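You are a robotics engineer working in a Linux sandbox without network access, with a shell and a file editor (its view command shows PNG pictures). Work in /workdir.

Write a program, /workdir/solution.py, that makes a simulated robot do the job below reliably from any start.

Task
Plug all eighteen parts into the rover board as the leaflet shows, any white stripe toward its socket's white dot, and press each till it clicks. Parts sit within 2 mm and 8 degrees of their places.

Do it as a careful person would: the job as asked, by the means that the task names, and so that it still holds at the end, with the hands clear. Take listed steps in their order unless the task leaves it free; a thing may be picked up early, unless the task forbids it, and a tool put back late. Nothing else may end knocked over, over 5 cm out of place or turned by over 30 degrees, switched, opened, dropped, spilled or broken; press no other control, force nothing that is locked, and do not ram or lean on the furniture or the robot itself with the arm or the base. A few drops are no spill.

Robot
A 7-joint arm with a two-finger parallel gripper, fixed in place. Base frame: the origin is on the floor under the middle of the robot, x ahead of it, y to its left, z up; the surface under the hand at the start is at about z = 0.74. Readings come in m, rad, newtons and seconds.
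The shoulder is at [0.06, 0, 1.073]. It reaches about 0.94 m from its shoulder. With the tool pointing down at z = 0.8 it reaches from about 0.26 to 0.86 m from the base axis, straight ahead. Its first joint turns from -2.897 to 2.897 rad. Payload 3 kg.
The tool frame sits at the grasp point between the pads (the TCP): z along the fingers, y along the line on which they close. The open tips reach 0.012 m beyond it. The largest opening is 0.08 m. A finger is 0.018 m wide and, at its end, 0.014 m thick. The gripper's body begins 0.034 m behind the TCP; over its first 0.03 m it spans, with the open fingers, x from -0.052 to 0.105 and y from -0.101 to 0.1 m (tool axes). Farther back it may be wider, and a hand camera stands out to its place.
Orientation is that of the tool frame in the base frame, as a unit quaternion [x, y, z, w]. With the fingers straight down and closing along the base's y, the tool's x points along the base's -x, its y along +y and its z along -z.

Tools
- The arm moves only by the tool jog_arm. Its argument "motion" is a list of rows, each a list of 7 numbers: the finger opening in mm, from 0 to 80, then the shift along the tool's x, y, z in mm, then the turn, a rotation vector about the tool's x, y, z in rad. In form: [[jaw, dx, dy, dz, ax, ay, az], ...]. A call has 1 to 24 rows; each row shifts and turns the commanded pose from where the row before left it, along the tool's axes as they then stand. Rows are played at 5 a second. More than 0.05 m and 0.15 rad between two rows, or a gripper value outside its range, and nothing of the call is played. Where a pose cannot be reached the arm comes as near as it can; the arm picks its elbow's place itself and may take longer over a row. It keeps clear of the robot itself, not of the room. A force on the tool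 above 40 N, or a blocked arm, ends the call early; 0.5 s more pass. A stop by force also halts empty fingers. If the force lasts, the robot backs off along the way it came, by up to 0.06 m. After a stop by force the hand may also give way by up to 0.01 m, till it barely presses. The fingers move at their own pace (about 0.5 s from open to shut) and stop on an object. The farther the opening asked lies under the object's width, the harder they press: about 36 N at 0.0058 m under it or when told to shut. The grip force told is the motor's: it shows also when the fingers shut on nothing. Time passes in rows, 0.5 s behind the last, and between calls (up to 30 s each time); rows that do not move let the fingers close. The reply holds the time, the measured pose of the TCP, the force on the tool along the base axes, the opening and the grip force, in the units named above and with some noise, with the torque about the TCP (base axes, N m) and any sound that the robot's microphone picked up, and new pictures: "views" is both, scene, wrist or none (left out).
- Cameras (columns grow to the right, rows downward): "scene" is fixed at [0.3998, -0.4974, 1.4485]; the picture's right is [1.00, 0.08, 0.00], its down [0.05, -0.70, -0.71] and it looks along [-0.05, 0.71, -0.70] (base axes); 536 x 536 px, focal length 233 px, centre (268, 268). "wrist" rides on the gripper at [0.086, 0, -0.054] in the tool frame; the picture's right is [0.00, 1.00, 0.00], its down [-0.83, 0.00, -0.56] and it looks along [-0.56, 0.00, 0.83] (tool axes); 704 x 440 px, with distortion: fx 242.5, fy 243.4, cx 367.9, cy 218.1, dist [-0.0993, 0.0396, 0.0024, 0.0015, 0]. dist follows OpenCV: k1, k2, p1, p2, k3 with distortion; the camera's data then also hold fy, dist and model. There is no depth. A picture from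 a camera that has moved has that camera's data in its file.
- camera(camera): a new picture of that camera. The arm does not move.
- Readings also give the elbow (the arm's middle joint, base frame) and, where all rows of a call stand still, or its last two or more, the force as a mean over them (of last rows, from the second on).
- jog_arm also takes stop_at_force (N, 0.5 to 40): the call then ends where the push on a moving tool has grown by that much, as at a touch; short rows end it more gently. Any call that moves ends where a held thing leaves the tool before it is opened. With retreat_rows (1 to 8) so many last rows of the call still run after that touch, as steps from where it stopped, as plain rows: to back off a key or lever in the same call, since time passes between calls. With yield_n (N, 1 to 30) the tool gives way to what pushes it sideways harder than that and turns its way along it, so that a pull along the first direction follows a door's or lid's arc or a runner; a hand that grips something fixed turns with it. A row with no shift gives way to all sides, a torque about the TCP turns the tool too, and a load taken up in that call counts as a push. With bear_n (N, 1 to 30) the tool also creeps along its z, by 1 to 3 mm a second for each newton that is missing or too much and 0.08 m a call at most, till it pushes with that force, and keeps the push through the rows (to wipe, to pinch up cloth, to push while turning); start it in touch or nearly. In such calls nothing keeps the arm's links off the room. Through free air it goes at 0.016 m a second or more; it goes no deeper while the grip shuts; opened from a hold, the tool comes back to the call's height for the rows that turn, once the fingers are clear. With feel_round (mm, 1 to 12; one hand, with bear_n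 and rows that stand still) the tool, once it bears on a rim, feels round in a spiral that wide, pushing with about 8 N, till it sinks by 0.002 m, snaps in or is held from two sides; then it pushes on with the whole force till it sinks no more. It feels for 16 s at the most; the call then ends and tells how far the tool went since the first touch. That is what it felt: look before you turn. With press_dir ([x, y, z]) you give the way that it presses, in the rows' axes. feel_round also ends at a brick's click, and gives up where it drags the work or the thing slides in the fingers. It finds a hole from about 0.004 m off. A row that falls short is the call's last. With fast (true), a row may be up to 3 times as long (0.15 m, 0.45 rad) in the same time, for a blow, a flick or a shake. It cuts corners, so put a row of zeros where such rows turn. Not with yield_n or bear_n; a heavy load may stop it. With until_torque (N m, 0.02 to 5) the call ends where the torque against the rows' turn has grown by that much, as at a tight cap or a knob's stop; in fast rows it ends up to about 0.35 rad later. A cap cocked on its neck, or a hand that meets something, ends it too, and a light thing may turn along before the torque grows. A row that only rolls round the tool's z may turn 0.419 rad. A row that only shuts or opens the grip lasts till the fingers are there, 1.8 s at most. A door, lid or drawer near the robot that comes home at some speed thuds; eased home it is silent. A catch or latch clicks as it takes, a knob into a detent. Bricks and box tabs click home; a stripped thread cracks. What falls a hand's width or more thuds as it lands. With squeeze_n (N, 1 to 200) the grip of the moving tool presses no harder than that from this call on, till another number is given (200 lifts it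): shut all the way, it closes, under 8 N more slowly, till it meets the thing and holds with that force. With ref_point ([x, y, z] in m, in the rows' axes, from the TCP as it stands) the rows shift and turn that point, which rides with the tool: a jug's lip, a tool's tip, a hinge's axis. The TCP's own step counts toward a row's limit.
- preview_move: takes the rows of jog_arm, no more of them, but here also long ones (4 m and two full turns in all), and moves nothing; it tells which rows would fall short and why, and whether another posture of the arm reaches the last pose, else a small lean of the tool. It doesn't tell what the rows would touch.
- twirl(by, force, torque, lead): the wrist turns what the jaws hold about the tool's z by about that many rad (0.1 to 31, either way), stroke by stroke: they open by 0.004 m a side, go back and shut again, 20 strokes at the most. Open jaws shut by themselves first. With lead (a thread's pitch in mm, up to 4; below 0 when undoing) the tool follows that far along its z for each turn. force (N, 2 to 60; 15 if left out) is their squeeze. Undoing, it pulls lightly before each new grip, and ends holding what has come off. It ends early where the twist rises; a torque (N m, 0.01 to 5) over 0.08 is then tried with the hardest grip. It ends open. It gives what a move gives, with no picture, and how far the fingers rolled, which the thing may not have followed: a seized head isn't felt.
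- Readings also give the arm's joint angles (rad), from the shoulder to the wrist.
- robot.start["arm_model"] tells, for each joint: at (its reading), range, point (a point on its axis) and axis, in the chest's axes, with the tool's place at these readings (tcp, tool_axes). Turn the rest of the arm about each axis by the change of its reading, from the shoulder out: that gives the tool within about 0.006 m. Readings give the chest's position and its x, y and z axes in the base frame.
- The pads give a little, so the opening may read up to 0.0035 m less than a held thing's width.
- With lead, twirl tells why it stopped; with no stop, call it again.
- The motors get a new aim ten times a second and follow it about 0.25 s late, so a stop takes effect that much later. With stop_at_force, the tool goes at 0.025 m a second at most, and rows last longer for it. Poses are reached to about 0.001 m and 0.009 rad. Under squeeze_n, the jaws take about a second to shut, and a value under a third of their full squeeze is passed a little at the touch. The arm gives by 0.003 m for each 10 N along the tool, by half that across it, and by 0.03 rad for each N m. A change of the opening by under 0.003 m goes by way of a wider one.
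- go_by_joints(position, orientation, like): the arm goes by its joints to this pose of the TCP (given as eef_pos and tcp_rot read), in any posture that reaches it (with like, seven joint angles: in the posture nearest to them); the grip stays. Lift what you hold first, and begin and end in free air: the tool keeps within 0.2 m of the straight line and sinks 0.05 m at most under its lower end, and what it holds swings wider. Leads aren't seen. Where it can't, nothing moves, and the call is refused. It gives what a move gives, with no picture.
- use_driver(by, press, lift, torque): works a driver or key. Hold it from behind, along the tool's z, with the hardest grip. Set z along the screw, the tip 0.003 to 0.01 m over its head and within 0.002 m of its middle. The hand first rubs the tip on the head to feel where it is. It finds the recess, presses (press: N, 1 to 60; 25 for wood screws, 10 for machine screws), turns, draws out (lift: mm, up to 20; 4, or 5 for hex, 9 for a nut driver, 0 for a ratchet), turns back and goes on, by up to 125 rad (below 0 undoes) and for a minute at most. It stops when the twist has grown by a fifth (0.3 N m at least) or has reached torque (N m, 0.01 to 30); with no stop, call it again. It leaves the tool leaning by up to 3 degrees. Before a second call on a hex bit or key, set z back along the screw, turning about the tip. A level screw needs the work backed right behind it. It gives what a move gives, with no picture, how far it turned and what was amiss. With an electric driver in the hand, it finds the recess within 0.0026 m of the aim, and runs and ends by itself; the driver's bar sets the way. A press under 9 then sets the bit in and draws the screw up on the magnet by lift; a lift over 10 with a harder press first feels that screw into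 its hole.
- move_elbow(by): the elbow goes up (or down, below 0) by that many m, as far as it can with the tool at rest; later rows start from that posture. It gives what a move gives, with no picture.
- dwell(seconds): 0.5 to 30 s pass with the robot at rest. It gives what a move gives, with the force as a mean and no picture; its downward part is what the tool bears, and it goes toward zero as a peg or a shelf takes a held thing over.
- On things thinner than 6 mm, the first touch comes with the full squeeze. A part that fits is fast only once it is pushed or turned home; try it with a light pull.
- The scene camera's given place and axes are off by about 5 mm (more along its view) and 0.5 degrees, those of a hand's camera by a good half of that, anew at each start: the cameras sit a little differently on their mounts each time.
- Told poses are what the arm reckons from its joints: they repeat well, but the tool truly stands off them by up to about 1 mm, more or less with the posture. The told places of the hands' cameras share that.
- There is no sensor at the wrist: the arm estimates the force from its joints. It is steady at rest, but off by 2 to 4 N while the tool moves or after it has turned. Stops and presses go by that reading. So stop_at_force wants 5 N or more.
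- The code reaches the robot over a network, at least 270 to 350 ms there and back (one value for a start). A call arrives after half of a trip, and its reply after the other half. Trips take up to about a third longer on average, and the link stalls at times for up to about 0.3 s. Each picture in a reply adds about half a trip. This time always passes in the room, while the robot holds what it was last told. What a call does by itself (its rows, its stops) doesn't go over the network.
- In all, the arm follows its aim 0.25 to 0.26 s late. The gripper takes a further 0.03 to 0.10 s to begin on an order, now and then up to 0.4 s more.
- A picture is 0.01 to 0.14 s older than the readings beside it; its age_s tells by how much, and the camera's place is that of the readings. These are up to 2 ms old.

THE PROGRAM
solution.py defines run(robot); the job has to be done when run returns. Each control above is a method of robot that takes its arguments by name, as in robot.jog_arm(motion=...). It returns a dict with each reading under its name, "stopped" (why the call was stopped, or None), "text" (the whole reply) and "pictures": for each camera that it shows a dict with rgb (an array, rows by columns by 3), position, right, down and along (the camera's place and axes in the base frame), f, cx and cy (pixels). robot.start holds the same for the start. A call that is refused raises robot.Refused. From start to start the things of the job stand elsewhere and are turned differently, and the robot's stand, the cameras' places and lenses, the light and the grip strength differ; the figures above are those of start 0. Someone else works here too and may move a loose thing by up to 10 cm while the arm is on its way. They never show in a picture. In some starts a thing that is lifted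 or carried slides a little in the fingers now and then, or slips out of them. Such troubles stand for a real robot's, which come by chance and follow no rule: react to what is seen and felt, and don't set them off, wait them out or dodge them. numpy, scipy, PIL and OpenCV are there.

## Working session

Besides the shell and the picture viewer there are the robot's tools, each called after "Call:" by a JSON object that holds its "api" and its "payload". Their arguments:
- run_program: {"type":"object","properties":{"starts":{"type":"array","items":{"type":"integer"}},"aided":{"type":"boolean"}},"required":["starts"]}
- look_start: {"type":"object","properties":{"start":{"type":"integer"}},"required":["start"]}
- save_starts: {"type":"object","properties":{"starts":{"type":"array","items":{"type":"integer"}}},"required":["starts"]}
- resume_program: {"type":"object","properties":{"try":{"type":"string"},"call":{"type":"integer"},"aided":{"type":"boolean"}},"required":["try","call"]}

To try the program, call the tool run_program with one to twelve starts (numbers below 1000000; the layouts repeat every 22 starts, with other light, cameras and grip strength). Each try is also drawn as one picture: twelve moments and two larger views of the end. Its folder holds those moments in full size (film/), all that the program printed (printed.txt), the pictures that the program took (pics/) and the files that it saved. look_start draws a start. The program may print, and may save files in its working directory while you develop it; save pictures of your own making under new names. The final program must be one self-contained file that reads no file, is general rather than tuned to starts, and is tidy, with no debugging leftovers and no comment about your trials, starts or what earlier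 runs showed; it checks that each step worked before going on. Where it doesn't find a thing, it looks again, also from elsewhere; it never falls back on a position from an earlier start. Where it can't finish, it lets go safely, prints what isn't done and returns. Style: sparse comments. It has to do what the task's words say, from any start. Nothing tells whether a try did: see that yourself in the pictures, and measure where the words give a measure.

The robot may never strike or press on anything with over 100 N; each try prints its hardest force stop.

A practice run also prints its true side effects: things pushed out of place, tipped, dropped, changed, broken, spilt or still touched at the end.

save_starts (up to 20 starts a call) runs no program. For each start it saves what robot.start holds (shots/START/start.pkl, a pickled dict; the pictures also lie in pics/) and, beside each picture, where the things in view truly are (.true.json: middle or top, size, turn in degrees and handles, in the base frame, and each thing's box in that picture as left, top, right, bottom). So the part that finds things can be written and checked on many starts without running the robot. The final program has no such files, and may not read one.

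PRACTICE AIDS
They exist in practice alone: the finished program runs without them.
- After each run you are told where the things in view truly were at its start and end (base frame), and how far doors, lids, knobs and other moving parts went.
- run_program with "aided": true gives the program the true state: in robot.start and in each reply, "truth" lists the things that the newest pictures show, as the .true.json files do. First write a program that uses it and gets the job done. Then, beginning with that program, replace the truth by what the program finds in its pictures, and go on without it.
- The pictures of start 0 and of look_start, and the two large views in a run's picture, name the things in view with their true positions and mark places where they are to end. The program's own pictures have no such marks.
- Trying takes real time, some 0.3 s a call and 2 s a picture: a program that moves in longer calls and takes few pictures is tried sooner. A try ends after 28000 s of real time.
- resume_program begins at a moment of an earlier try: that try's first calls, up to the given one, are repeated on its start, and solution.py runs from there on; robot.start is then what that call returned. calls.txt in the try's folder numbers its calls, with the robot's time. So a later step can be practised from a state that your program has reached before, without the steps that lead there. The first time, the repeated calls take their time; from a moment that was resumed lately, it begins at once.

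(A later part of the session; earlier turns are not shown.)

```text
truly, at the end (base frame, m): controller module middle [0.378, 0.61, 0.773], turned -58.0 degrees; gyro module middle [0.409, 0.561, 0.772], turned -57.0 degrees; radio module middle [0.435, 0.52, 0.776], turned -58.0 degrees; regulator module middle [0.46, 0.479, 0.775], turned -58.0 degrees; buzzer module middle [0.482, 0.445, 0.773], turned -60.0 degrees; motor driver module middle [0.412, 0.649, 0.775], turned -58.0 degrees; motor driver module middle [0.479, 0.543, 0.775], turned -58.0 degrees; motor driver module middle [0.434, 0.614, 0.774], turned -58.0 degrees; motor driver module middle [0.457, 0.578, 0.775], turned -58.0 degrees; relay middle [0.503, 0.505, 0.775], turned -58.0 degrees; relay middle [0.524, 0.472, 0.775], turned -57.0 degrees; terminal plug middle [0.522, 0.57, 0.773], turned -58.0 degrees; terminal plug middle [0.455, 0.676, 0.773], turned -57.0 degrees; terminal plug middle [0.477, 0.641, 0.774], turned -58.0 degrees; terminal plug middle [0.5, 0.605, 0.774], turned -58.0 degrees; brown fuse middle [0.554, 0.538, 0.773], turned 122.0 degrees
h d[-0.   0.4  0. ] tilt 0 3
[674 1568s r1568]  plan PLUG c0.3 axy slant 5 pick 5c goal 5c lv1 hold 0.59 -> [-32. -50.  32.] tilt 0 
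[683 1589s r1574]  picked w 16.0/16.6
[684 1594s r1578]  hold fit [-1.   0.7 -0.5 -0.1 -0.1  0.1] w 16.0 truth d[-0.2  0.8  0.2] tilt 0
[700 1619s r1588]  press True 8.2/0 6.3/0 6.0/1 5.2/3 4.8/5 3.8/7 3.7/8 3.3/8 3.0/9 1.2/8* 0.7/8 0.7/4 0.7/1 xy [-0.1 -0.3]
[702 1623s r1591]  seated GYRO False 1 [ 1.7  0.5  1.9  0.6 -0.8 -0.1] truth d[0.  1.2 0.2] tilt 0
[706 1638s r1598] ==== RADIO
[709 1650s r1609]  inspect [-147. -206.   19.] radio [-147. -206.   19.] tilt 1 fit 0.52 truth d[ 0.1  1.  -0.1] tilt 0 2
[710 1650s r1611]  plan PLUG c0.0 axy slant 0 pick 1 goal 0 lv1 hold 0.57 -> [ 17. -50.  35.] tilt 0 
[720 1673s r1619]  picked w 16.0/16.3
[722 1680s r1625]  hold fit [-0.5  0.3 -0.2  0.1  0.1 -0.4] w 16.0 truth d[-0.3 -0.6  0.3] tilt 0
[739 1707s r1639]  press True 7.2/0 6.6/-0 5.6/2 4.7/4 4.6/5 4.2/6 4.0/8 3.4/10 3.0/11 2.9/11 0.3/7* 0.3/5 0.3/3 0.3/0 xy [ 0.3 -0.5]
[741 1711s r1642]  seated RADIO True 1 [-0.4  0.   0.  -0.1 -0.1  0.1] truth d[-0.4  1.3  0.5] tilt 1
[741 1711s r1642] ==== 5 V
[745 1725s r1651]  inspect [ 103. -161.   19.] regulator [ 103. -161.   18.] tilt 13 fit 0.62 truth d[-0.2  0.3  0.5] tilt 11 1
[746 1725s r1652]  plan PLUG c0.2 axy slant 0 pick 13 goal 0 lv1 hold 0.56 -> [ 65. -50.  34.] tilt 0 
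[755 1747s r1664]  picked w 17.1/17.2
[756 1750s r1667]  hold fit [-0.   0.7 -0.   0.   0.  -0. ] w 17.1 truth d[ 0.1  0.5 -0.1] tilt 0
[771 1773s r1676]  press True 7.6/0 6.8/1 5.8/2 5.4/4 5.0/6 4.1/8 4.1/8 3.3/9 3.0/10 0.5/9* 0.5/3 0.4/2 xy [-0.1  0.2]
[773 1777s r1678]  seated 5 V True 1 [ 0.8  0.2  1.  -0.5  0.8  1. ] truth d[-0.4  0.6  0.9] tilt 1
[779 1799s r1689]  seated 10 A True 3 [ 0.1  0.8 -0.5  5.6  0.1 -0.8] 
[779 1799s r1691]  seated MOTOR 2 True 3 [-0.1  0.5  0.5  1.9  4.9  0.2] truth d[-0.3  0.4  0.4] tilt 4
[780 1806s r1701] end rss 274 cpu 280
final MOTOR 1 [ 0.3  0.5 -0.6] tilt 0 | MOTOR 2 [-0.3  0.4  0.4] tilt 4 | MOTOR 3 [0.4 0.6 0.4] tilt 0 | MOTOR 4 [-0.3  0.6 -0.6] tilt 0 | 7.5 A [-0.1  0.7 -0. ] tilt 1 | 10 A  | 15 A  | DRIVE 1 [ 0.2  0.7 -0.1] tilt 0 | DRIVE 2 [-0.4  0.6 -1.1] tilt 0 | DRIVE 3 [ 0.3  0.9 -0.1] tilt 1 | DRIVE 4 [-0.4  0.8 -0.1] tilt 0 | K1 [0.6 0.8 0.4] tilt 0 | K2 [-0.3  0.9  0.4] tilt 0 | MCU [1.1 1.1 0.6] tilt 1 | GYRO [0.  1.2 0.2] tilt 0 | RADIO [-0.4  1.3  0.5] tilt 1 | 5 V [-0.4  0.6  0.9] tilt 1 | BUZZER [0.1 1.  0.4] tilt 2
all eighteen parts are plugged in

start 16: the program ran to its end; ended at 1630 s after 712 calls; force stops 0; side effects: none; picture: runs/026_start16/film.png
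truly, at the start (base frame, m): controller module middle [0.235, 0.568, 0.757], turned 127.0 degrees; radio module middle [0.331, 0.27, 0.752], turned 140.0 degrees; regulator module middle [0.301, 0.32, 0.751], turned 122.0 degrees; motor driver module middle [0.417, 0.171, 0.751], turned -57.0 degrees; motor driver module middle [0.411, 0.491, 0.756], turned 33.0 degrees; relay middle [0.613, 0.375, 0.751], turned -22.0 degrees; terminal plug middle [0.272, 0.387, 0.75], turned 115.0 degrees; terminal plug middle [0.445, 0.433, 0.752], turned 156.0 degrees; terminal plug middle [0.528, 0.334, 0.75], turned 108.0 degrees; terminal plug middle [0.485, 0.129, 0.75], turned -45.0 degrees; brown fuse middle [0.306, 0.512, 0.757], turned -62.0 degrees; red fuse middle [0.416, 0.302, 0.757], turned -80.0 degrees; blue fuse middle [0.369, 0.336, 0.757], turned -164.0 degrees; scrap tray middle [0.572, 0.075, 0.751], turned -58.0 degrees; thumb nut middle [0.712, 0.059, 0.822], turned -58.0 degrees; red bridge middle [0.761, -0.018, 0.81], turned -58.0 degrees
truly, at the end (base frame, m): controller module middle [0.413, 0.575, 0.772], turned -58.0 degrees; gyro module middle [0.444, 0.526, 0.773], turned -58.0 degrees; radio module middle [0.47, 0.484, 0.777], turned -58.0 degrees; regulator module middle [0.496, 0.444, 0.774], turned -58.0 degrees; buzzer module middle [0.517, 0.41, 0.773], turned 123.0 degrees; motor driver module middle [0.47, 0.578, 0.775], turned -58.0 degrees; motor driver module middle [0.515, 0.507, 0.776], turned -58.0 degrees; motor driver module middle [0.492, 0.543, 0.775], turned -58.0 degrees; motor driver module middle [0.447, 0.614, 0.775], turned -58.0 degrees; relay middle [0.538, 0.47, 0.775], turned -58.0 degrees; relay middle [0.56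, 0.436, 0.775], turned -58.0 degrees; terminal plug middle [0.535, 0.57, 0.773], turned -57.0 degrees; terminal plug middle [0.513, 0.606, 0.773], turned -58.0 degrees; terminal plug middle [0.49, 0.641, 0.773], turned -57.0 degrees; terminal plug middle [0.558, 0.535, 0.773], turned -58.0 degrees; brown fuse middle [0.59, 0.503, 0.773], turned 122.0 degrees
 truth d[ 0.7 -1.6 -0.3] tilt 0
[597 1360s r1429] ==== GYRO
[600 1371s r1439]  inspect [-264.  -44.    8.] gyro [-264.  -44.    8.] tilt 1 fit 0.81 truth d[ 1.  -1.5 -0.2] tilt 0 3
[601 1371s r1440]  plan PLUG c0.1 axy slant 0 pick 1 goal 0 lv1 hold 0.58 -> [-32. -50.  32.] tilt 0 
[610 1394s r1446]  picked w 15.8/16.6
[611 1398s r1450]  hold fit [-0.6 -0.7 -0.2 -0.1  0.2  0. ] w 15.8 truth d[ 0.8 -1.   0.7] tilt 0
[626 1421s r1460]  press True 7.4/0 6.9/1 5.6/2 5.2/3 4.8/5 4.0/6 3.4/8 3.2/9 1.1/8* 1.0/8 1.0/4 1.0/2 xy [-0.1  0.6]
[628 1424s r1462]  seated GYRO False 1 [ 0.9 -0.7  2.5 -0.3 -0.8 -0.3] truth d[-0.3 -1.5  1.3] tilt 0
[632 1440s r1472] ==== RADIO
[636 1457s r1483]  inspect [ 124. -282.   11.] radio [ 124. -283.   11.] tilt 1 fit 0.55 truth d[ 0.4 -0.6  0.6] tilt 0 2
[637 1457s r1485]  plan PLUG c0.0 axy slant 0 pick 1 goal 0 lv1 hold 0.57 -> [ 17. -50.  35.] tilt 0 
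[647 1482s r1499]  picked w 15.8/16.3
[649 1490s r1505]  hold fit [-1.6 -0.3 -0.7  0.1 -0.1  0.2] w 15.8 truth d[ 1.2 -0.4  1.1] tilt 0
[667 1517s r1523]  press True 7.3/0 6.4/1 4.9/3 4.4/4 4.0/7 3.7/8 3.5/9 2.9/10 2.5/10 2.4/11 0.8/9* 0.1/9 0.0/4 0.0/3 0.0/0 xy [-0.8  0.2]
[669 1521s r1526]  seated RADIO True 1 [-0.5 -0.2  0.3 -0.   0.1 -0. ] truth d[ 0.1 -1.8  1.6] tilt 0
[669 1521s r1526] ==== 5 V
[673 1537s r1536]  inspect [  66. -281.    9.] regulator [  66. -281.   11.] tilt 1 fit 0.70 truth d[ 0.1 -0.7  0.2] tilt 0 1
[674 1537s r1538]  plan PLUG c0.4 axx slant 0 pick 1 goal 0 lv1 hold 1.00 -> [ 65. -50.  34.] tilt 0 
[684 1561s r1547]  picked w 21.8/22.5
[686 1569s r1552]  hold fit [ 1.   0.3  0.3  0.1 -0.1  0.1] w 21.8 truth d[ 0.3 -1.   1.2] tilt 1
[702 1593s r1563]  press True 7.1/0 6.7/1 5.2/3 4.7/4 3.8/7 3.5/7 3.1/9 2.8/10 2.7/10 2.2/11 -0.2/9* -0.2/4 -0.2/1 xy [-0.3 -0.2]
[704 1597s r1565]  seated 5 V True 1 [-0.4 -0.  -0.2  1.1 -0.9 -0.1] truth d[-0.2 -1.1 -0. ] tilt 0
[711 1627s r1587] end rss 281 cpu 249
final MOTOR 1 [-0.2 -2.3 -0.5] tilt 1 | MOTOR 2 [-0.3 -1.5 -0.5] tilt 0 | MOTOR 3 [-0.1 -2.  -0.5] tilt 0 | MOTOR 4 [-0.2 -1.2 -0.5] tilt 0 | 7.5 A [-0.1 -0.9  0.1] tilt 2 | 10 A  | 15 A  | DRIVE 1 [-0.2 -2.1  0. ] tilt 1 | DRIVE 2 [ 0.5 -1.8  0. ] tilt 0 | DRIVE 3 [-0.1 -1.8  0. ] tilt 1 | DRIVE 4 [ 0.6 -1.5  1. ] tilt 0 | K1 [ 0.2 -1.7  0.5] tilt 0 | K2 [ 0.7 -1.1  0.5] tilt 0 | MCU [ 0.7 -1.6 -0.3] tilt 0 | GYRO [-0.3 -1.5  1.3] tilt 0 | RADIO [ 0.1 -1.8  1.6] tilt 0 | 5 V [-0.2 -1.1 -0. ] tilt 0 | BUZZER [-0.2 -1.4  0.5] tilt 0
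all eighteen parts are plugged in

start 18: the program ran to its end; ended at 2701 s after 1142 calls; force stops 0; side effects: none; picture: runs/026_start18/film.png
truly, at the start (base frame, m): controller module middle [0.272, 0.629, 0.756], turned 157.0 degrees; gyro module middle [0.513, 0.289, 0.757], turned 42.0 degrees; radio module middle [0.437, 0.266, 0.759], turned 90.0 degrees; regulator module middle [0.642, 0.262, 0.751], turned -122.0 degrees; buzzer module middle [0.364, 0.307, 0.749], turned -28.0 degrees; motor driver module middle [0.462, 0.489, 0.748], turned -47.0 degrees; motor driver module middle [0.462, 0.767, 0.751], turned 127.0 degrees; motor driver module middle [0.181, 0.721, 0.751], turned 15.0 degrees; motor driver module middle [0.681, 0.367, 0.751], turned -94.0 degrees; relay middle [0.254, 0.514, 0.751], turned -23.0 degrees; relay middle [0.361, 0.83, 0.751], turned -163.0 degrees; terminal plug middle [0.298, 0.453, 0.75], turned -70.0 degrees; terminal plug middle [0.341, 0.371, 0.75], turned -16.0 degrees; terminal plug middle [0.226, 0.743, 0.75], turned -170.0 degrees; terminal plug middle [0.649, 0.406, 0.75], turned 98.0 degrees; brown fuse middle [0.383, 0.668, 0.75], turned 154.0 degrees
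truly, at the end (base frame, m): controller module middle [0.448, 0.61, 0.772], turned -58.0 degrees; gyro module middle [0.479, 0.561, 0.772], turned -58.0 degrees; radio module middle [0.505, 0.52, 0.775], turned -58.0 degrees; regulator module middle [0.531, 0.479, 0.775], turned -58.0 degrees; buzzer module middle [0.553, 0.445, 0.773], turned 123.0 degrees; motor driver module middle [0.55, 0.543, 0.775], turned -58.0 degrees; motor driver module middle [0.505, 0.614, 0.774], turned -58.0 degrees; motor driver module middle [0.527, 0.579, 0.775], turned -58.0 degrees; motor driver module middle [0.482, 0.65, 0.774], turned -58.0 degrees; relay middle [0.573, 0.506, 0.775], turned -58.0 degrees; relay middle [0.361, 0.83, 0.751], turned -163.0 degrees; terminal plug middle [0.571, 0.605, 0.773], turned -58.0 degrees; terminal plug middle [0.593, 0.57, 0.774], turned -58.0 degrees; terminal plug middle [0.548, 0.641, 0.773], turned -58.0 degrees; terminal plug middle [0.526, 0.676, 0.774], turned -58.0 degrees; brown fuse middle [0.625, 0.538, 0.774], turned -58.0 degrees
1.] relay [-322.   -7.   10.] tilt 4 fit 1.01 truth d[0.7 0.4 0.7] tilt 0 1
K2: no way to grip it
[1073 2530s r2227]    preview no
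[1074 2533s r2228]  GO BY JOINTS [1.178, 0.606, -0.042, 1.744, 0.126, 0.443, -0.202]
[1078 2543s r2236]  inspect [-322.   -7.   10.] relay [-323.   -7.   10.] tilt 4 fit 0.99 truth d[1.  0.2 0.9] tilt 0 1
K2: no way to grip it
[1084 2557s r2245]  inspect [-323.   -7.   10.] relay [-322.   -7.   10.] tilt 4 fit 1.00 truth d[0.5 0.3 0.7] tilt 0 1
K2: no way to grip it
[1087 2563s r2247]    preview no
[1088 2565s r2248]  GO BY JOINTS [0.941, 0.63, 0.208, 1.703, 0.133, 0.525, -0.681]
[1092 2575s r2255]  inspect [-322.   -7.   10.] relay [-322.   -7.   10.] tilt 4 fit 0.99 truth d[0.5 0.3 0.6] tilt 0 1
K2: no way to grip it
[1098 2588s r2263]  inspect [-322.   -7.   10.] relay [-322.   -7.   11.] tilt 4 fit 0.99 truth d[0.1 0.5 0.2] tilt 0 1
K2: no way to grip it
[1104 2602s r2270]  inspect [-322.   -7.   11.] relay [-322.   -7.   10.] tilt 4 fit 0.99 truth d[0.7 0.4 0.6] tilt 0 1
K2: no way to grip it
[1107 2607s r2272]    preview no
[1108 2610s r2273]  GO BY JOINTS [0.99, 0.621, 0.155, 1.71, 0.152, 0.511, -0.614]
[1112 2620s r2280]  inspect [-322.   -7.   10.] relay [-322.   -7.   11.] tilt 4 fit 0.99 truth d[0.4 0.5 0.3] tilt 0 1
K2: no way to grip it
[1115 2626s r2281]    preview no
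[1116 2628s r2282]  GO BY JOINTS [1.124, 0.606, 0.016, 1.742, 0.103, 0.447, -0.244]
[1120 2638s r2289]  inspect [-322.   -7.   11.] relay [-322.   -7.   10.] tilt 4 fit 1.00 truth d[0.7 0.3 0.7] tilt 0 1
K2: no way to grip it
[1123 2644s r2290]    preview no
[1124 2646s r2291]  GO BY JOINTS [0.888, 0.649, 0.26, 1.665, 0.15, 0.595, -0.873]
[1128 2656s r2298]  inspect [-322.   -7.   10.] relay [-323.   -7.   10.] tilt 4 fit 1.00 truth d[1. 0. 1.] tilt 0 1
K2: no way to grip it
[1131 2662s r2300]    preview no
[1132 2664s r2301]  GO BY JOINTS [0.88, 0.654, 0.267, 1.655, 0.161, 0.618, -0.949]
[1141 2699s r2321] end rss 268 cpu 453
final MOTOR 1 [1.3 0.4 0.4] tilt 0 | MOTOR 2 [ 0.7  0.5 -0.6] tilt 0 | MOTOR 3 [ 1.4  0.9 -0.6] tilt 1 | MOTOR 4 [0.7 1.  0.4] tilt 0 | 7.5 A [0.8 1.3 1. ] tilt 1 | 10 A  | 15 A  | DRIVE 1 [ 0.   0.3 -1. ] tilt 0 | DRIVE 2 [ 0.8  0.7 -1. ] tilt 0 | DRIVE 3 [ 0.1  0.8 -0. ] tilt 0 | DRIVE 4 [ 0.8  1.2 -0. ] tilt 0 | K1 [0.4 1.1 0.5] tilt 0 | K2 [-39.6   1.1   0.5] tilt 0 | MCU [ 1.9  0.3 -0.3] tilt 0 | GYRO [0.9 0.6 0.2] tilt 3 | RADIO [ 0.4  0.9 -0.4] tilt 1 | 5 V [1.  1.1 0.9] tilt 0 | BUZZER [1.5 1.8 0.5] tilt 1
not done: K2

start 19: the program ran to its end; ended at 1851 s after 812 calls; force stops 0; side effects: none; picture: runs/026_start19/film.png
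truly, at the start (base frame, m): controller module middle [0.257, 0.737, 0.749], turned 109.0 degrees; gyro module middle [0.432, 0.235, 0.748], turned -25.0 degrees; radio module middle [0.395, 0.192, 0.752], turned -32.0 degrees; regulator module middle [0.202, 0.381, 0.751], turned 15.0 degrees; buzzer module middle [0.117, 0.513, 0.749], turned 71.0 degrees; motor driver module middle [0.227, 0.419, 0.758], turned -148.0 degrees; motor driver module middle [0.125, 0.627, 0.758], turned 170.0 degrees; motor driver module middle [0.239, 0.323, 0.751], turned -158.0 degrees; motor driver module middle [0.275, 0.542, 0.751], turned -70.0 degrees; relay middle [0.265, 0.569, 0.748], turned 121.0 degrees; relay middle [0.277, 0.26, 0.748], turned -61.0 degrees; terminal plug middle [0.289, 0.813, 0.75], turned -63.0 degrees; terminal plug middle [0.551, 0.249, 0.75], turned 121.0 degrees; terminal plug middle [0.059, 0.595, 0.746], turned 109.0 degrees; terminal plug middle [0.167, 0.407, 0.746], turned 118.0 degrees; brown fuse middle [0.182, 0.749, 0.75], turned 13.0 degrees
truly, at the end (base frame, m): controller module middle [0.307, 0.611, 0.772], turned -58.0 degrees; gyro module middle [0.338, 0.561, 0.772], turned -58.0 degrees; radio module middle [0.364, 0.52, 0.776], turned -58.0 degrees; regulator module middle [0.39, 0.479, 0.775], turned -58.0 degrees; buzzer module middle [0.411, 0.445, 0.773], turned -57.0 degrees; motor driver module middle [0.386, 0.578, 0.775], turned -58.0 degrees; motor driver module middle [0.364, 0.614, 0.775], turned -57.0 degrees; motor driver module middle [0.409, 0.543, 0.775], turned -58.0 degrees; motor driver module middle [0.341, 0.649, 0.775], turned -58.0 degrees; relay middle [0.432, 0.506, 0.775], turned -58.0 degrees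; relay middle [0.454, 0.472, 0.775], turned -58.0 degrees; terminal plug middle [0.407, 0.641, 0.774], turned -57.0 degrees; terminal plug middle [0.384, 0.677, 0.773], turned -58.0 degrees; terminal plug middle [0.452, 0.57, 0.774], turned -58.0 degrees; terminal plug middle [0.429, 0.606, 0.773], turned -57.0 degrees; brown fuse middle [0.483, 0.538, 0.773], turned -58.0 degrees
2  0.4 -0.3  1.4  0.3 -0.2] truth d[-0.3  1.  -0.5] tilt 0
[706 1617s r1621] ==== GYRO
[710 1635s r1632]  inspect [ 294. -144.    8.] gyro [ 294. -145.    8.] tilt 0 fit 0.87 truth d[-1. -0.  0.] tilt 0 3
[711 1635s r1633]  plan PLUG c0.0 axy slant 0 pick 0 goal 0 lv1 hold 0.58 -> [-32. -50.  32.] tilt 0 
[720 1655s r1641]  picked w 16.0/16.6
[721 1659s r1644]  hold fit [0.2 0.9 0.1 0.  0.1 0. ] w 16.0 truth d[-0.6  0.2 -0. ] tilt 0
[739 1686s r1658]  press True 7.4/0 6.5/1 5.3/2 4.8/4 4.5/6 3.5/6 3.0/8 2.5/9 2.5/9 0.6/7* 0.6/7 -0.4/7 -0.4/3 -0.4/3 -0.4/0 xy [ 0.2 -0.3]
[741 1689s r1660]  seated GYRO True 1 [ 1.2  0.3  1.1 -0.4 -1.3  0.1] truth d[-0.4  0.4  0.1] tilt 0
[741 1689s r1660] ==== RADIO
[745 1705s r1669]  inspect [ 311. -199.   11.] radio [ 311. -199.   12.] tilt 0 fit 0.63 truth d[-1.1  0.3 -0.1] tilt 0 2
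[746 1705s r1670]  plan PLUG c0.0 axy slant 0 pick 0 goal 0 lv1 hold 0.57 -> [ 17. -50.  36.] tilt 0 
[754 1722s r1678]  picked w 16.0/16.3
[755 1725s r1682]  hold fit [ 0.6  0.8  0.2  0.1  0.  -0.1] w 16.0 truth d[-1.1  0.4  1. ] tilt 0
[770 1749s r1694]  press True 7.8/0 7.1/1 5.7/2 5.1/3 4.6/6 4.1/8 4.0/9 3.6/8 2.7/9 2.5/10 0.3/7* 0.3/2 xy [0.1 0. ]
[772 1752s r1696]  seated RADIO True 1 [-0.2  0.2  0.2 -0.9  0.   0.2] truth d[-0.9  0.5  0.4] tilt 0
[772 1752s r1696] ==== 5 V
[776 1768s r1705]  inspect [  47. -261.   10.] regulator [  47. -261.   11.] tilt 1 fit 0.73 truth d[0.2 0.4 0.4] tilt 0 1
[777 1768s r1706]  plan PLUG c0.0 axy slant 0 pick 1 goal 0 lv1 hold 0.56 -> [ 65. -50.  34.] tilt 0 
[786 1788s r1712]  picked w 16.9/17.2
[787 1792s r1716]  hold fit [ 0.5  0.8  0.2 -0.1 -0.   0.1] w 16.9 truth d[0.4 0.5 0.9] tilt 0
[802 1814s r1725]  press True 7.7/0 6.4/0 5.4/2 5.1/3 4.1/5 3.7/7 3.4/8 2.6/10 1.2/8* 0.7/8 0.7/3 0.7/2 xy [-0.3  0.1]
[804 1818s r1727]  seated 5 V True 1 [ 0.6 -0.1  1.3  0.  -0.5  0.2] truth d[-0.3  0.5  0.8] tilt 0
[811 1849s r1743] end rss 273 cpu 282
final MOTOR 1 [-0.8  0.4 -0.7] tilt 0 | MOTOR 2 [-0.1  0.5  0.3] tilt 0 | MOTOR 3 [-0.7  0.4 -0.7] tilt 0 | MOTOR 4 [-0.   0.6  0.3] tilt 0 | 7.5 A [-0.4 -0.2 -0.1] tilt 2 | 10 A  | 15 A  | DRIVE 1 [-0.2  0.1 -0.2] tilt 0 | DRIVE 2 [-0.3  0.8 -0.2] tilt 0 | DRIVE 3 [-0.1  0.1 -0.2] tilt 1 | DRIVE 4 [-0.2  0.8 -0.2] tilt 0 | K1 [-0.7  0.4  0.3] tilt 0 | K2 [-0.2  0.8  0.3] tilt 0 | MCU [-0.3  1.  -0.5] tilt 0 | GYRO [-0.4  0.4  0.1] tilt 0 | RADIO [-0.9  0.5  0.4] tilt 0 | 5 V [-0.3  0.5  0.8] tilt 0 | BUZZER [-0.4  0.   0.3] tilt 0
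all eighteen parts are plugged in

start 3: the program ran to its end; ended at 2084 s after 883 calls; force stops 0; side effects: none; picture: runs/026_start3/film.png
truly, at the start (base frame, m): controller module middle [0.283, 0.456, 0.756], turned 168.0 degrees; gyro module middle [0.48, 0.313, 0.747], turned 152.0 degrees; radio module middle [0.588, 0.227, 0.752], turned 173.0 degrees; regulator module middle [0.311, 0.241, 0.751], turned -96.0 degrees; motor driver module middle [0.42, 0.375, 0.748], turned -66.0 degrees; motor driver module middle [0.336, 0.302, 0.761], turned 114.0 degrees; relay middle [0.219, 0.411, 0.748], turned -92.0 degrees; terminal plug middle [0.354, 0.478, 0.753], turned 73.0 degrees; terminal plug middle [0.581, 0.342, 0.75], turned -131.0 degrees; terminal plug middle [0.263, 0.318, 0.75], turned -50.0 degrees; terminal plug middle [0.628, 0.252, 0.75], turned 34.0 degrees; brown fuse middle [0.353, 0.15, 0.743], turned -7.0 degrees; red fuse middle [0.511, 0.187, 0.75], turned -61.0 degrees; blue fuse middle [0.383, 0.444, 0.75], turned -62.0 degrees; thumb nut middle [0.676, 0.024, 0.822], turned -58.0 degrees; scrap tray middle [0.536, 0.04, 0.751], turned -58.0 degrees
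truly, at the end (base frame, m): controller module middle [0.377, 0.54, 0.773], turned -58.0 degrees; gyro module middle [0.409, 0.49, 0.772], turned -58.0 degrees; radio module middle [0.435, 0.449, 0.776], turned -58.0 degrees; regulator module middle [0.46, 0.408, 0.775], turned -58.0 degrees; buzzer module middle [0.482, 0.375, 0.773], turned 123.0 degrees; motor driver module middle [0.457, 0.507, 0.775], turned -58.0 degrees; motor driver module middle [0.479, 0.472, 0.775], turned -58.0 degrees; motor driver module middle [0.412, 0.579, 0.775], turned -58.0 degrees; motor driver module middle [0.434, 0.543, 0.774], turned -58.0 degrees; relay middle [0.524, 0.401, 0.775], turned -58.0 degrees; relay middle [0.503, 0.435, 0.775], turned -58.0 degrees; terminal plug middle [0.5, 0.535, 0.773], turned -58.0 degrees; terminal plug middle [0.455, 0.606, 0.773], turned -58.0 degrees; terminal plug middle [0.477, 0.571, 0.773], turned -58.0 degrees; terminal plug middle [0.522, 0.499, 0.773], turned -58.0 degrees; brown fuse middle [0.554, 0.468, 0.773], turned 123.0 degrees
 192. -221.   15.] tilt 1 fit 0.80 truth d[-0.9  0.4 -0.5] tilt 0 3
[776 1856s r1793]  plan PLUG c0.0 axy slant 0 pick 1 goal 0 lv1 hold 0.58 -> [-32. -50.  32.] tilt 0 
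[786 1878s r1801]  picked w 16.0/16.6
[787 1882s r1804]  hold fit [ 1.   0.3  0.4 -0.   0.2  0.2] w 16.0 truth d[-0.7  0.7  0.5] tilt 0
[804 1907s r1816]  press True 7.7/0 6.4/0 5.2/2 5.0/3 4.3/6 3.7/7 3.0/9 2.8/10 2.8/10 2.3/12 0.7/9* -0.3/9 -0.3/4 -0.3/1 xy [ 0.1 -0. ]
[806 1911s r1818]  seated GYRO True 1 [ 1.1 -0.1  1.   0.6 -0.5 -0.1] truth d[-0.3  0.3  0.1] tilt 0
[806 1911s r1818] ==== RADIO
[810 1927s r1826]  inspect [286. -38.  12.] radio [287. -38.  12.] tilt 1 fit 0.62 truth d[-0.9  0.4 -0.1] tilt 0 2
[811 1927s r1827]  plan PLUG c0.0 axy slant 0 pick 1 goal 0 lv1 hold 0.57 -> [ 17. -50.  36.] tilt 0 
[821 1951s r1834]  picked w 16.0/16.3
[822 1957s r1837]  hold fit [ 0.4  0.4  0.1  0.1 -0.   0.2] w 16.0 truth d[-1.   0.1  0.2] tilt 0
[840 1983s r1848]  press True 7.6/0 6.7/1 5.5/4 5.0/5 4.7/7 4.2/7 3.5/9 3.5/9 3.0/11 1.5/10 0.5/9* -0.0/8 -0.3/7 -0.3/4 -0.3/1 xy [-0.1  0. ]
[842 1987s r1850]  seated RADIO True 1 [ 0.1  0.1 -0.3 -0.2 -0.   0. ] truth d[-0.7  0.6  0.5] tilt 0
[842 1987s r1850] ==== 5 V
[845 1997s r1857]  inspect [ 127. -265.   10.] regulator [ 127. -265.   10.] tilt 1 fit 0.69 truth d[-0.2  0.4  0.7] tilt 0 1
[846 1997s r1858]  plan PLUG c0.1 axy slant 5 pick 5 goal 5 lv1 hold 0.57 -> [ 65. -50.  34.] tilt 0 
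[855 2018s r1864]  picked w 17.2/17.2
[856 2022s r1867]  hold fit [-0.4  0.2 -0.2  0.1 -0.1  0. ] w 17.2 truth d[-0.8  0.8  0.6] tilt 0
[873 2047s r1877]  press True 7.6/0 6.5/1 5.1/3 4.7/5 4.0/7 3.8/8 3.8/8 3.3/9 3.0/10 2.5/11 0.8/10* 0.4/9 0.4/6 0.4/2 xy [ 0.2 -0.2]
[875 2050s r1879]  seated 5 V True 1 [0.4 0.4 1.6 0.9 0.3 0.1] truth d[-0.7 -0.   0.8] tilt 1
[881 2075s r1891]  seated 7.5 A True 3 [-0.5  0.1  0.2  5.7  1.2  2.6] truth d[-1.6  0.7 -0.1] tilt 1
[882 2082s r1897] end rss 283 cpu 330
final MOTOR 1 [-1.2 -0.1 -0.7] tilt 0 | MOTOR 2 [-1.8 -0.1 -0.7] tilt 0 | MOTOR 3 [-1.1  0.3 -0.7] tilt 0 | MOTOR 4 [-0.9 -0.2 -0.7] tilt 0 | 7.5 A [-1.6  0.7 -0.1] tilt 1 | 10 A  | 15 A  | DRIVE 1 [-1.1  0.1 -0.1] tilt 1 | DRIVE 2 [-0.9 -0.4 -1.1] tilt 0 | DRIVE 3 [-0.2  0.  -0.1] tilt 1 | DRIVE 4 [-0.9  0.1 -0.1] tilt 0 | K1 [-0.8  0.7  0.4] tilt 0 | K2 [-0.8  0.5  0.4] tilt 0 | MCU [-0.7 -0.3  0.6] tilt 0 | GYRO [-0.3  0.3  0.1] tilt 0 | RADIO [-0.7  0.6  0.5] tilt 0 | 5 V [-0.7 -0.   0.8] tilt 1 | BUZZER [-1.1  1.1  0.4] tilt 1
all eighteen parts are plugged in

start 50: the program ran to its end; ended at 2155 s after 910 calls; force stops 0; side effects: none; picture: runs/026_start50/film.png
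truly, at the start (base frame, m): controller module middle [0.204, 0.715, 0.756], turned 103.0 degrees; gyro module middle [0.206, 0.6, 0.755], turned -134.0 degrees; radio module middle [0.175, 0.492, 0.752], turned -121.0 degrees; regulator module middle [0.398, 0.263, 0.749], turned 178.0 degrees; buzzer module middle [0.257, 0.76, 0.749], turned -134.0 degrees; motor driver module middle [0.302, 0.6, 0.748], turned 114.0 degrees; motor driver module middle [0.086, 0.74, 0.751], turned 141.0 degrees; motor driver module middle [0.419, 0.424, 0.751], turned -56.0 degrees; motor driver module middle [0.569, 0.417, 0.751], turned -164.0 degrees; relay middle [0.239, 0.417, 0.751], turned 155.0 degrees; relay middle [0.184, 0.795, 0.751], turned 82.0 degrees; terminal plug middle [0.315, 0.817, 0.75], turned -16.0 degrees; terminal plug middle [0.328, 0.271, 0.75], turned -17.0 degrees; terminal plug middle [0.158, 0.572, 0.757], turned -36.0 degrees; terminal plug middle [0.207, 0.547, 0.753], turned -134.0 degrees; brown fuse middle [0.157, 0.679, 0.757], turned -37.0 degrees
truly, at the end (base frame, m): controller module middle [0.342, 0.646, 0.773], turned -58.0 degrees; gyro module middle [0.373, 0.596, 0.772], turned -58.0 degrees; radio module middle [0.4, 0.555, 0.777], turned -58.0 degrees; regulator module middle [0.425, 0.515, 0.775], turned -58.0 degrees; buzzer module middle [0.446, 0.481, 0.773], turned 129.0 degrees; motor driver module middle [0.444, 0.578, 0.775], turned -58.0 degrees; motor driver module middle [0.399, 0.649, 0.776], turned -58.0 degrees; motor driver module middle [0.376, 0.685, 0.775], turned -58.0 degrees; motor driver module middle [0.421, 0.614, 0.775], turned -57.0 degrees; relay middle [0.467, 0.541, 0.775], turned -58.0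 degrees; relay middle [0.489, 0.507, 0.775], turned -58.0 degrees; terminal plug middle [0.442, 0.677, 0.773], turned -58.0 degrees; terminal plug middle [0.42, 0.712, 0.773], turned -57.0 degrees; terminal plug middle [0.465, 0.641, 0.773], turned -58.0 degrees; terminal plug middle [0.487, 0.606, 0.773], turned -58.0 degrees; brown fuse middle [0.519, 0.574, 0.774], turned -58.0 degrees
/6 6.3/7 5.8/7 5.4/8 2.5/9* 2.3/1 xy [ 1.5 -0.4]
[811 1915s r1830]  seated GYRO True 1 [ 0.9 -0.2  1.8 -0.8  1.9  0.2] truth d[ 1.4 -0.6  0.1] tilt 3
[811 1915s r1830] ==== RADIO
[815 1931s r1839]  inspect [ -49. -274.   12.] radio [ -48. -273.   12.] tilt 0 fit 0.49 truth d[ 0.4 -0.4  0. ] tilt 0 2
[816 1931s r1841]  plan PLUG c0.0 axy slant 0 pick 0 goal 0 lv1 hold 0.57 -> [ 17. -50.  36.] tilt 0 
[826 1955s r1848]  picked w 16.0/16.3
[827 1959s r1850]  hold fit [-0.4 -0.1 -0.2 -0.   0.1  0.1] w 16.0 truth d[ 1.  -0.   0.7] tilt 0
[842 1982s r1860]  press True 7.3/0 5.9/2 5.4/4 5.0/7 4.2/8 3.9/7 3.9/8 3.4/9 3.3/10 1.1/8* 1.1/3 1.0/2 xy [ 0.1 -0.1]
[844 1986s r1862]  seated RADIO True 1 [ 0.5  0.1  0.7 -0.4  0.5 -0.3] truth d[1.5 0.4 1.5] tilt 0
[844 1986s r1862] ==== 5 V
[848 2003s r1871]  inspect [ 263. -207.    8.] regulator [ 263. -206.    8.] tilt 82 fit 0.58 truth d[ 1.4 -0.6  0.6] tilt 82 1
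[849 2003s r1874]  plan move c3.4 axx slant 50 pick 32c goal 50 lv1 hold 0.70 -> [254. -68.  11.] tilt 0 
[858 2028s r1881]  picked w 22.0/22.5
[860 2035s r1886]  hold fit [ 0.   0.5 -2.1 -0.1  0.1  0.2] w 22.0 truth d[ 1.2 -0.3 -0.7] tilt 0
[865 2044s r1889]  let go 26.5/-1 22.8/-1 20.8/-0 19.3/0 18.8/3
[871 2064s r1900]  inspect [254. -68.  12.] regulator [254. -68.  11.] tilt 1 fit 0.71 truth d[ 1.5 -0.6  0.3] tilt 0 1
[872 2064s r1901]  plan PLUG c0.0 axy slant 0 pick 1 goal 0 lv1 hold 0.56 -> [ 65. -50.  34.] tilt 0 
[882 2088s r1909]  picked w 16.7/17.2
[883 2094s r1912]  hold fit [-1.2  0.1 -0.5 -0.1  0.1 -0. ] w 16.7 truth d[ 0.5 -0.6 -1. ] tilt 1
[900 2119s r1923]  press True 7.9/0 6.6/3 6.2/3 6.0/5 5.7/8 5.3/10 5.0/9 4.1/10 4.0/10 3.5/10 1.8/7* 1.5/7 1.4/4 1.4/1 xy [0.5 0.2]
[902 2124s r1925]  seated 5 V True 1 [ 0.8  0.1  1.4 -1.1 -1.2 -0. ] truth d[0.6 0.3 0.8] tilt 1
[908 2145s r1940]  seated BUZZER True 3 [-0.3  0.3 -0.2 -0.8 -0.5  5.8] truth d[0.6 0.  0.4] tilt 2
[909 2153s r1944] end rss 284 cpu 334
final MOTOR 1 [ 1.2 -0.1 -0.7] tilt 1 | MOTOR 2 [ 0.5 -0.1 -0.7] tilt 0 | MOTOR 3 [ 1.2  0.2 -0.7] tilt 0 | MOTOR 4 [ 0.6  0.2 -0.7] tilt 0 | 7.5 A [0.7 0.5 0.9] tilt 1 | 10 A  | 15 A  | DRIVE 1 [ 0.6 -0.7 -0.1] tilt 1 | DRIVE 2 [ 1.3 -0.4  0.9] tilt 0 | DRIVE 3 [ 0.7 -0.4 -0.1] tilt 0 | DRIVE 4 [ 1.4 -0.1 -0.1] tilt 1 | K1 [ 1.  -0.3  0.4] tilt 1 | K2 [1.4 0.3 0.4] tilt 0 | MCU [ 1.5 -0.3  0.6] tilt 2 | GYRO [ 1.4 -0.6  0.1] tilt 3 | RADIO [1.5 0.4 1.5] tilt 0 | 5 V [0.6 0.3 0.8] tilt 1 | BUZZER [0.6 0.  0.4] tilt 2
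all eighteen parts are plugged in

start 31: the program ran to its end; ended at 1676 s after 725 calls; force stops 0; side effects: none; picture: runs/026_start31/film.png
truly, at the start (base frame, m): controller module middle [0.677, -0.241, 0.749], turned -75.0 degrees; gyro module middle [0.556, 0.071, 0.755], turned 131.0 degrees; radio module middle [0.543, -0.196, 0.759], turned 171.0 degrees; regulator module middle [0.44, -0.098, 0.751], turned -173.0 degrees; buzzer module middle [0.588, 0.341, 0.749], turned 103.0 degrees; motor driver module middle [0.58, 0.208, 0.758], turned 80.0 degrees; motor driver module middle [0.423, -0.176, 0.748], turned -7.0 degrees; motor driver module middle [0.621, -0.203, 0.751], turned -35.0 degrees; motor driver module middle [0.532, -0.033, 0.758], turned -74.0 degrees; relay middle [0.471, 0.104, 0.75], turned -64.0 degrees; relay middle [0.698, 0.275, 0.751], turned 155.0 degrees; terminal plug middle [0.775, 0.159, 0.75], turned -13.0 degrees; terminal plug middle [0.663, 0.153, 0.75], turned 33.0 degrees; terminal plug middle [0.707, 0.181, 0.75], turned -125.0 degrees; terminal plug middle [0.494, -0.291, 0.75], turned -23.0 degrees; brown fuse middle [0.612, -0.265, 0.75], turned -147.0 degrees
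truly, at the end (base frame, m): controller module middle [0.698, 0.065, 0.772], turned -103.0 degrees; gyro module middle [0.686, 0.008, 0.772], turned -103.0 degrees; radio module middle [0.675, -0.04, 0.776], turned -103.0 degrees; regulator module middle [0.664, -0.086, 0.775], turned -103.0 degrees; buzzer module middle [0.656, -0.126, 0.773], turned 76.0 degrees; motor driver module middle [0.741, 0.027, 0.775], turned -103.0 degrees; motor driver module middle [0.723, -0.055, 0.775], turned -103.0 degrees; motor driver module middle [0.75, 0.068, 0.775], turned -103.0 degrees; motor driver module middle [0.732, -0.014, 0.775], turned -102.0 degrees; relay middle [0.704, -0.137, 0.775], turned -103.0 degrees; relay middle [0.713, -0.098, 0.775], turned -103.0 degrees; terminal plug middle [0.8, 0.057, 0.774], turned -103.0 degrees; terminal plug middle [0.782, -0.025, 0.773], turned -103.0 degrees; terminal plug middle [0.791, 0.016, 0.774], turned -103.0 degrees; terminal plug middle [0.772, -0.066, 0.773], turned -103.0 degrees; brown fuse middle [0.773, -0.111, 0.773], turned -103.0 degrees
 1 [ 1.1 -0.1  0.3 -0.2 -0.4 -0.2] truth d[ 0.6  0.1 -0.4] tilt 0
[616 1417s r1522] ==== GYRO
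[620 1433s r1538]  inspect [ -65. -191.   15.] gyro [ -65. -190.   15.] tilt 1 fit 0.78 truth d[-0.   0.7 -0.3] tilt 0 3
[621 1433s r1541]  plan PLUG c0.0 axy slant 0 pick 1 goal 0 lv1 hold 0.58 -> [-32. -50.  32.] tilt 0 
[631 1461s r1554]  picked w 16.0/16.6
[632 1467s r1558]  hold fit [0.  0.5 0.  0.  0.2 0. ] w 16.0 truth d[-0.6  0.2  0. ] tilt 0
[649 1493s r1573]  press True 8.0/0 6.9/1 5.8/3 5.4/4 4.8/7 4.0/8 3.7/9 3.6/9 3.0/9 1.3/10* 1.2/10 -0.1/9 -0.1/3 -0.1/1 xy [ 0.2 -0.1]
[651 1497s r1575]  seated GYRO True 1 [ 1.4  0.1  1.2 -0.7 -1.3 -0.3] truth d[-0.1  1.1  0.1] tilt 0
[651 1497s r1575] ==== RADIO
[655 1513s r1587]  inspect [ 198. -143.   19.] radio [ 199. -143.   19.] tilt 1 fit 0.57 truth d[-0.   0.5 -0.1] tilt 0 2
[656 1513s r1589]  plan PLUG c0.0 axy slant 0 pick 1 goal 0 lv1 hold 0.57 -> [ 17. -50.  36.] tilt 0 
[666 1537s r1598]  picked w 16.0/16.3
[667 1542s r1602]  hold fit [-0.1  0.4 -0.1 -0.  -0.  -0.1] w 16.0 truth d[-0.2  1.   0.7] tilt 0
[682 1566s r1613]  press True 7.6/0 6.5/1 5.6/3 5.1/5 4.7/6 4.4/8 3.5/10 3.5/10 3.2/10 1.3/7* 0.7/7 0.6/2 xy [ 0.2 -0.3]
[684 1570s r1615]  seated RADIO True 1 [ 0.5  0.1  1.   0.1 -0.4 -0.6] truth d[0.1 1.1 0.5] tilt 0
[684 1570s r1615] ==== 5 V
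[688 1586s r1625]  inspect [ 126. -265.   11.] regulator [ 126. -265.   11.] tilt 1 fit 0.70 truth d[-0.2  0.4  0.5] tilt 0 1
[689 1586s r1627]  plan PLUG c0.0 axy slant 0 pick 1 goal 0 lv1 hold 0.56 -> [ 65. -50.  34.] tilt 0 
[699 1611s r1634]  picked w 17.0/17.2
[700 1615s r1637]  hold fit [-0.3  0.6 -0.2  0.   0.1  0. ] w 17.0 truth d[-0.3  0.3  0.4] tilt 0
[715 1638s r1648]  press True 7.4/0 6.7/2 5.6/3 5.3/4 4.3/5 3.9/5 3.2/7 2.9/8 2.7/10 0.5/9* 0.4/3 0.4/2 xy [-0.2 -0.3]
[717 1642s r1651]  seated 5 V True 1 [ 0.7  0.6  1.6 -0.6 -0.7  0.2] truth d[-0.6  0.6  0.8] tilt 0
[724 1674s r1674] end rss 265 cpu 260
final MOTOR 1 [-0.3  0.3  0.3] tilt 0 | MOTOR 2 [-0.4  0.7  0.3] tilt 0 | MOTOR 3 [-0.4  1.1 -0.7] tilt 0 | MOTOR 4 [-0.2  0.5 -0.7] tilt 0 | 7.5 A [-0.5  1.7 -0.1] tilt 0 | 10 A  | 15 A  | DRIVE 1 [ 0.1  0.1 -0.1] tilt 0 | DRIVE 2 [ 0.1  0.5 -0.1] tilt 1 | DRIVE 3 [ 0.   0.9 -0.1] tilt 0 | DRIVE 4 [ 0.   1.2 -0.1] tilt 0 | K1 [0.2 1.1 0.4] tilt 0 | K2 [0.2 1.  0.4] tilt 0 | MCU [ 0.6  0.1 -0.4] tilt 0 | GYRO [-0.1  1.1  0.1] tilt 0 | RADIO [0.1 1.1 0.5] tilt 0 | 5 V [-0.6  0.6  0.8] tilt 0 | BUZZER [0.2 1.8 0.4] tilt 0
all eighteen parts are plugged in

start 34: the program ran to its end; ended at 1833 s after 764 calls; force stops 0; side effects: none; picture: runs/026_start34/film.png
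truly, at the start (base frame, m): controller module middle [0.238, 0.463, 0.749], turned -80.0 degrees; gyro module middle [0.633, 0.146, 0.748], turned -56.0 degrees; radio module middle [0.468, 0.297, 0.759], turned -153.0 degrees; regulator module middle [0.629, 0.224, 0.751], turned -10.0 degrees; buzzer module middle [0.363, 0.608, 0.749], turned -136.0 degrees; motor driver module middle [0.44, 0.666, 0.751], turned -131.0 degrees; motor driver module middle [0.361, 0.344, 0.758], turned 18.0 degrees; motor driver module middle [0.46, 0.414, 0.748], turned 88.0 degrees; motor driver module middle [0.308, 0.489, 0.758], turned 64.0 degrees; relay middle [0.167, 0.625, 0.751], turned -139.0 degrees; relay middle [0.669, 0.319, 0.751], turned 44.0 degrees; terminal plug middle [0.362, 0.537, 0.757], turned 84.0 degrees; terminal plug middle [0.705, 0.297, 0.75], turned -74.0 degrees; terminal plug middle [0.386, 0.679, 0.75], turned -149.0 degrees; terminal plug middle [0.497, 0.15, 0.746], turned 12.0 degrees; brown fuse middle [0.303, 0.378, 0.75], turned -81.0 degrees
truly, at the end (base frame, m): controller module middle [0.448, 0.54, 0.773], turned -58.0 degrees; gyro module middle [0.479, 0.49, 0.772], turned -58.0 degrees; radio module middle [0.505, 0.449, 0.776], turned -58.0 degrees; regulator module middle [0.531, 0.408, 0.775], turned -58.0 degrees; buzzer module middle [0.552, 0.375, 0.773], turned 123.0 degrees; motor driver module middle [0.482, 0.579, 0.775], turned -58.0 degrees; motor driver module middle [0.528, 0.507, 0.775], turned -58.0 degrees; motor driver module middle [0.55, 0.472, 0.775], turned -58.0 degrees; motor driver module middle [0.505, 0.543, 0.775], turned -58.0 degrees; relay middle [0.595, 0.401, 0.775], turned -58.0 degrees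; relay middle [0.573, 0.435, 0.775], turned -58.0 degrees; terminal plug middle [0.571, 0.535, 0.774], turned -58.0 degrees; terminal plug middle [0.526, 0.606, 0.774], turned -58.0 degrees; terminal plug middle [0.548, 0.571, 0.773], turned -58.0 degrees; terminal plug middle [0.593, 0.499, 0.774], turned -58.0 degrees; brown fuse middle [0.625, 0.468, 0.773], turned -58.0 degrees
ated MCU True 1 [ 1.1 -0.2  1.5  0.1 -0.8  0.1] truth d[ 1.2 -0.2  0.6] tilt 0
[658 1587s r1590] ==== GYRO
[662 1605s r1602]  inspect [ 341. -103.    8.] gyro [ 341. -102.    8.] tilt 0 fit 0.90 truth d[ 0.9 -0.5 -0.5] tilt 0 3
[663 1605s r1604]  plan PLUG c0.0 axy slant 0 pick 0 goal 0 lv1 hold 0.58 -> [-32. -50.  32.] tilt 0 
[671 1624s r1610]  picked w 15.7/16.6
[672 1628s r1613]  hold fit [-0.2 -0.3 -0.1 -0.1  0.   0.1] w 15.7 truth d[ 1.3 -0.1 -0.1] tilt 0
[688 1654s r1623]  press True 7.7/0 6.8/0 5.9/2 5.2/5 5.1/5 3.7/7 3.7/7 3.3/8 3.2/9 1.6/7* 0.6/7 0.6/3 0.6/1 xy [-0.  -0.2]
[690 1658s r1626]  seated GYRO True 1 [ 1.2 -0.   1.3 -0.4 -0.7 -0.3] truth d[ 1.1 -0.5  0.2] tilt 0
[690 1658s r1626] ==== RADIO
[694 1673s r1635]  inspect [ 126. -162.   19.] radio [ 126. -162.   19.] tilt 0 fit 0.54 truth d[ 0.7 -0.4 -0.3] tilt 0 2
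[695 1673s r1637]  plan PLUG c0.0 axy slant 0 pick 0 goal 0 lv1 hold 0.57 -> [ 17. -50.  35.] tilt 0 
[706 1699s r1646]  picked w 15.7/16.3
[707 1704s r1649]  hold fit [-1.2 -0.1 -0.5  0.1 -0.   0. ] w 15.7 truth d[ 1.7 -0.2 -0.1] tilt 1
[722 1728s r1662]  press True 7.7/0 6.9/2 5.7/3 5.4/5 5.0/6 4.1/8 3.9/8 3.4/10 3.2/11 0.8/9* 0.7/3 0.7/1 xy [0.1 0. ]
[724 1732s r1664]  seated RADIO True 1 [ 0.7  0.1  1.3 -0.2  0.1 -0.3] truth d[ 0.6 -0.2  0.5] tilt 1
[724 1732s r1664] ==== 5 V
[728 1747s r1673]  inspect [272. -65.  11.] regulator [273. -64.  11.] tilt 0 fit 0.68 truth d[ 1.5 -0.2  0. ] tilt 0 1
[729 1747s r1674]  plan PLUG c0.0 axy slant 0 pick 0 goal 0 lv1 hold 0.56 -> [ 65. -50.  34.] tilt 0 
[737 1764s r1681]  picked w 16.8/17.2
[738 1767s r1685]  hold fit [ 0.3  0.2  0.1 -0.1 -0.1  0.1] w 16.8 truth d[ 0.5 -0.3  0.3] tilt 0
[754 1792s r1695]  press True 8.1/0 6.4/2 5.5/3 5.3/5 5.0/6 4.5/8 4.0/10 3.7/9 3.7/10 1.6/9* 1.0/9 0.9/4 0.9/0 xy [ 0.5 -0.1]
[756 1796s r1697]  seated 5 V True 1 [0.6 0.6 1.8 0.4 1.4 0.5] truth d[1.2 0.1 0.9] tilt 0
[763 1830s r1720] end rss 279 cpu 295
final MOTOR 1 [ 0.7 -0.   0.4] tilt 0 | MOTOR 2 [ 0.1  0.  -0.6] tilt 0 | MOTOR 3 [0.8 0.4 0.4] tilt 1 | MOTOR 4 [ 1.  -0.1  0.4] tilt 0 | 7.5 A [ 0.2  0.8 -0. ] tilt 0 | 10 A  | 15 A  | DRIVE 1 [ 0.2 -0.7 -0.1] tilt 0 | DRIVE 2 [ 1.  -0.3 -0.1] tilt 2 | DRIVE 3 [ 1.7  0.1 -0.1] tilt 1 | DRIVE 4 [ 1.   0.1 -0.1] tilt 0 | K1 [ 0.6 -0.   0.4] tilt 0 | K2 [1.1 0.6 0.4] tilt 0 | MCU [ 1.2 -0.2  0.6] tilt 0 | GYRO [ 1.1 -0.5  0.2] tilt 0 | RADIO [ 0.6 -0.2  0.5] tilt 1 | 5 V [1.2 0.1 0.9] tilt 0 | BUZZER [0.3 0.3 0.4] tilt 0
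all eighteen parts are plugged in
```

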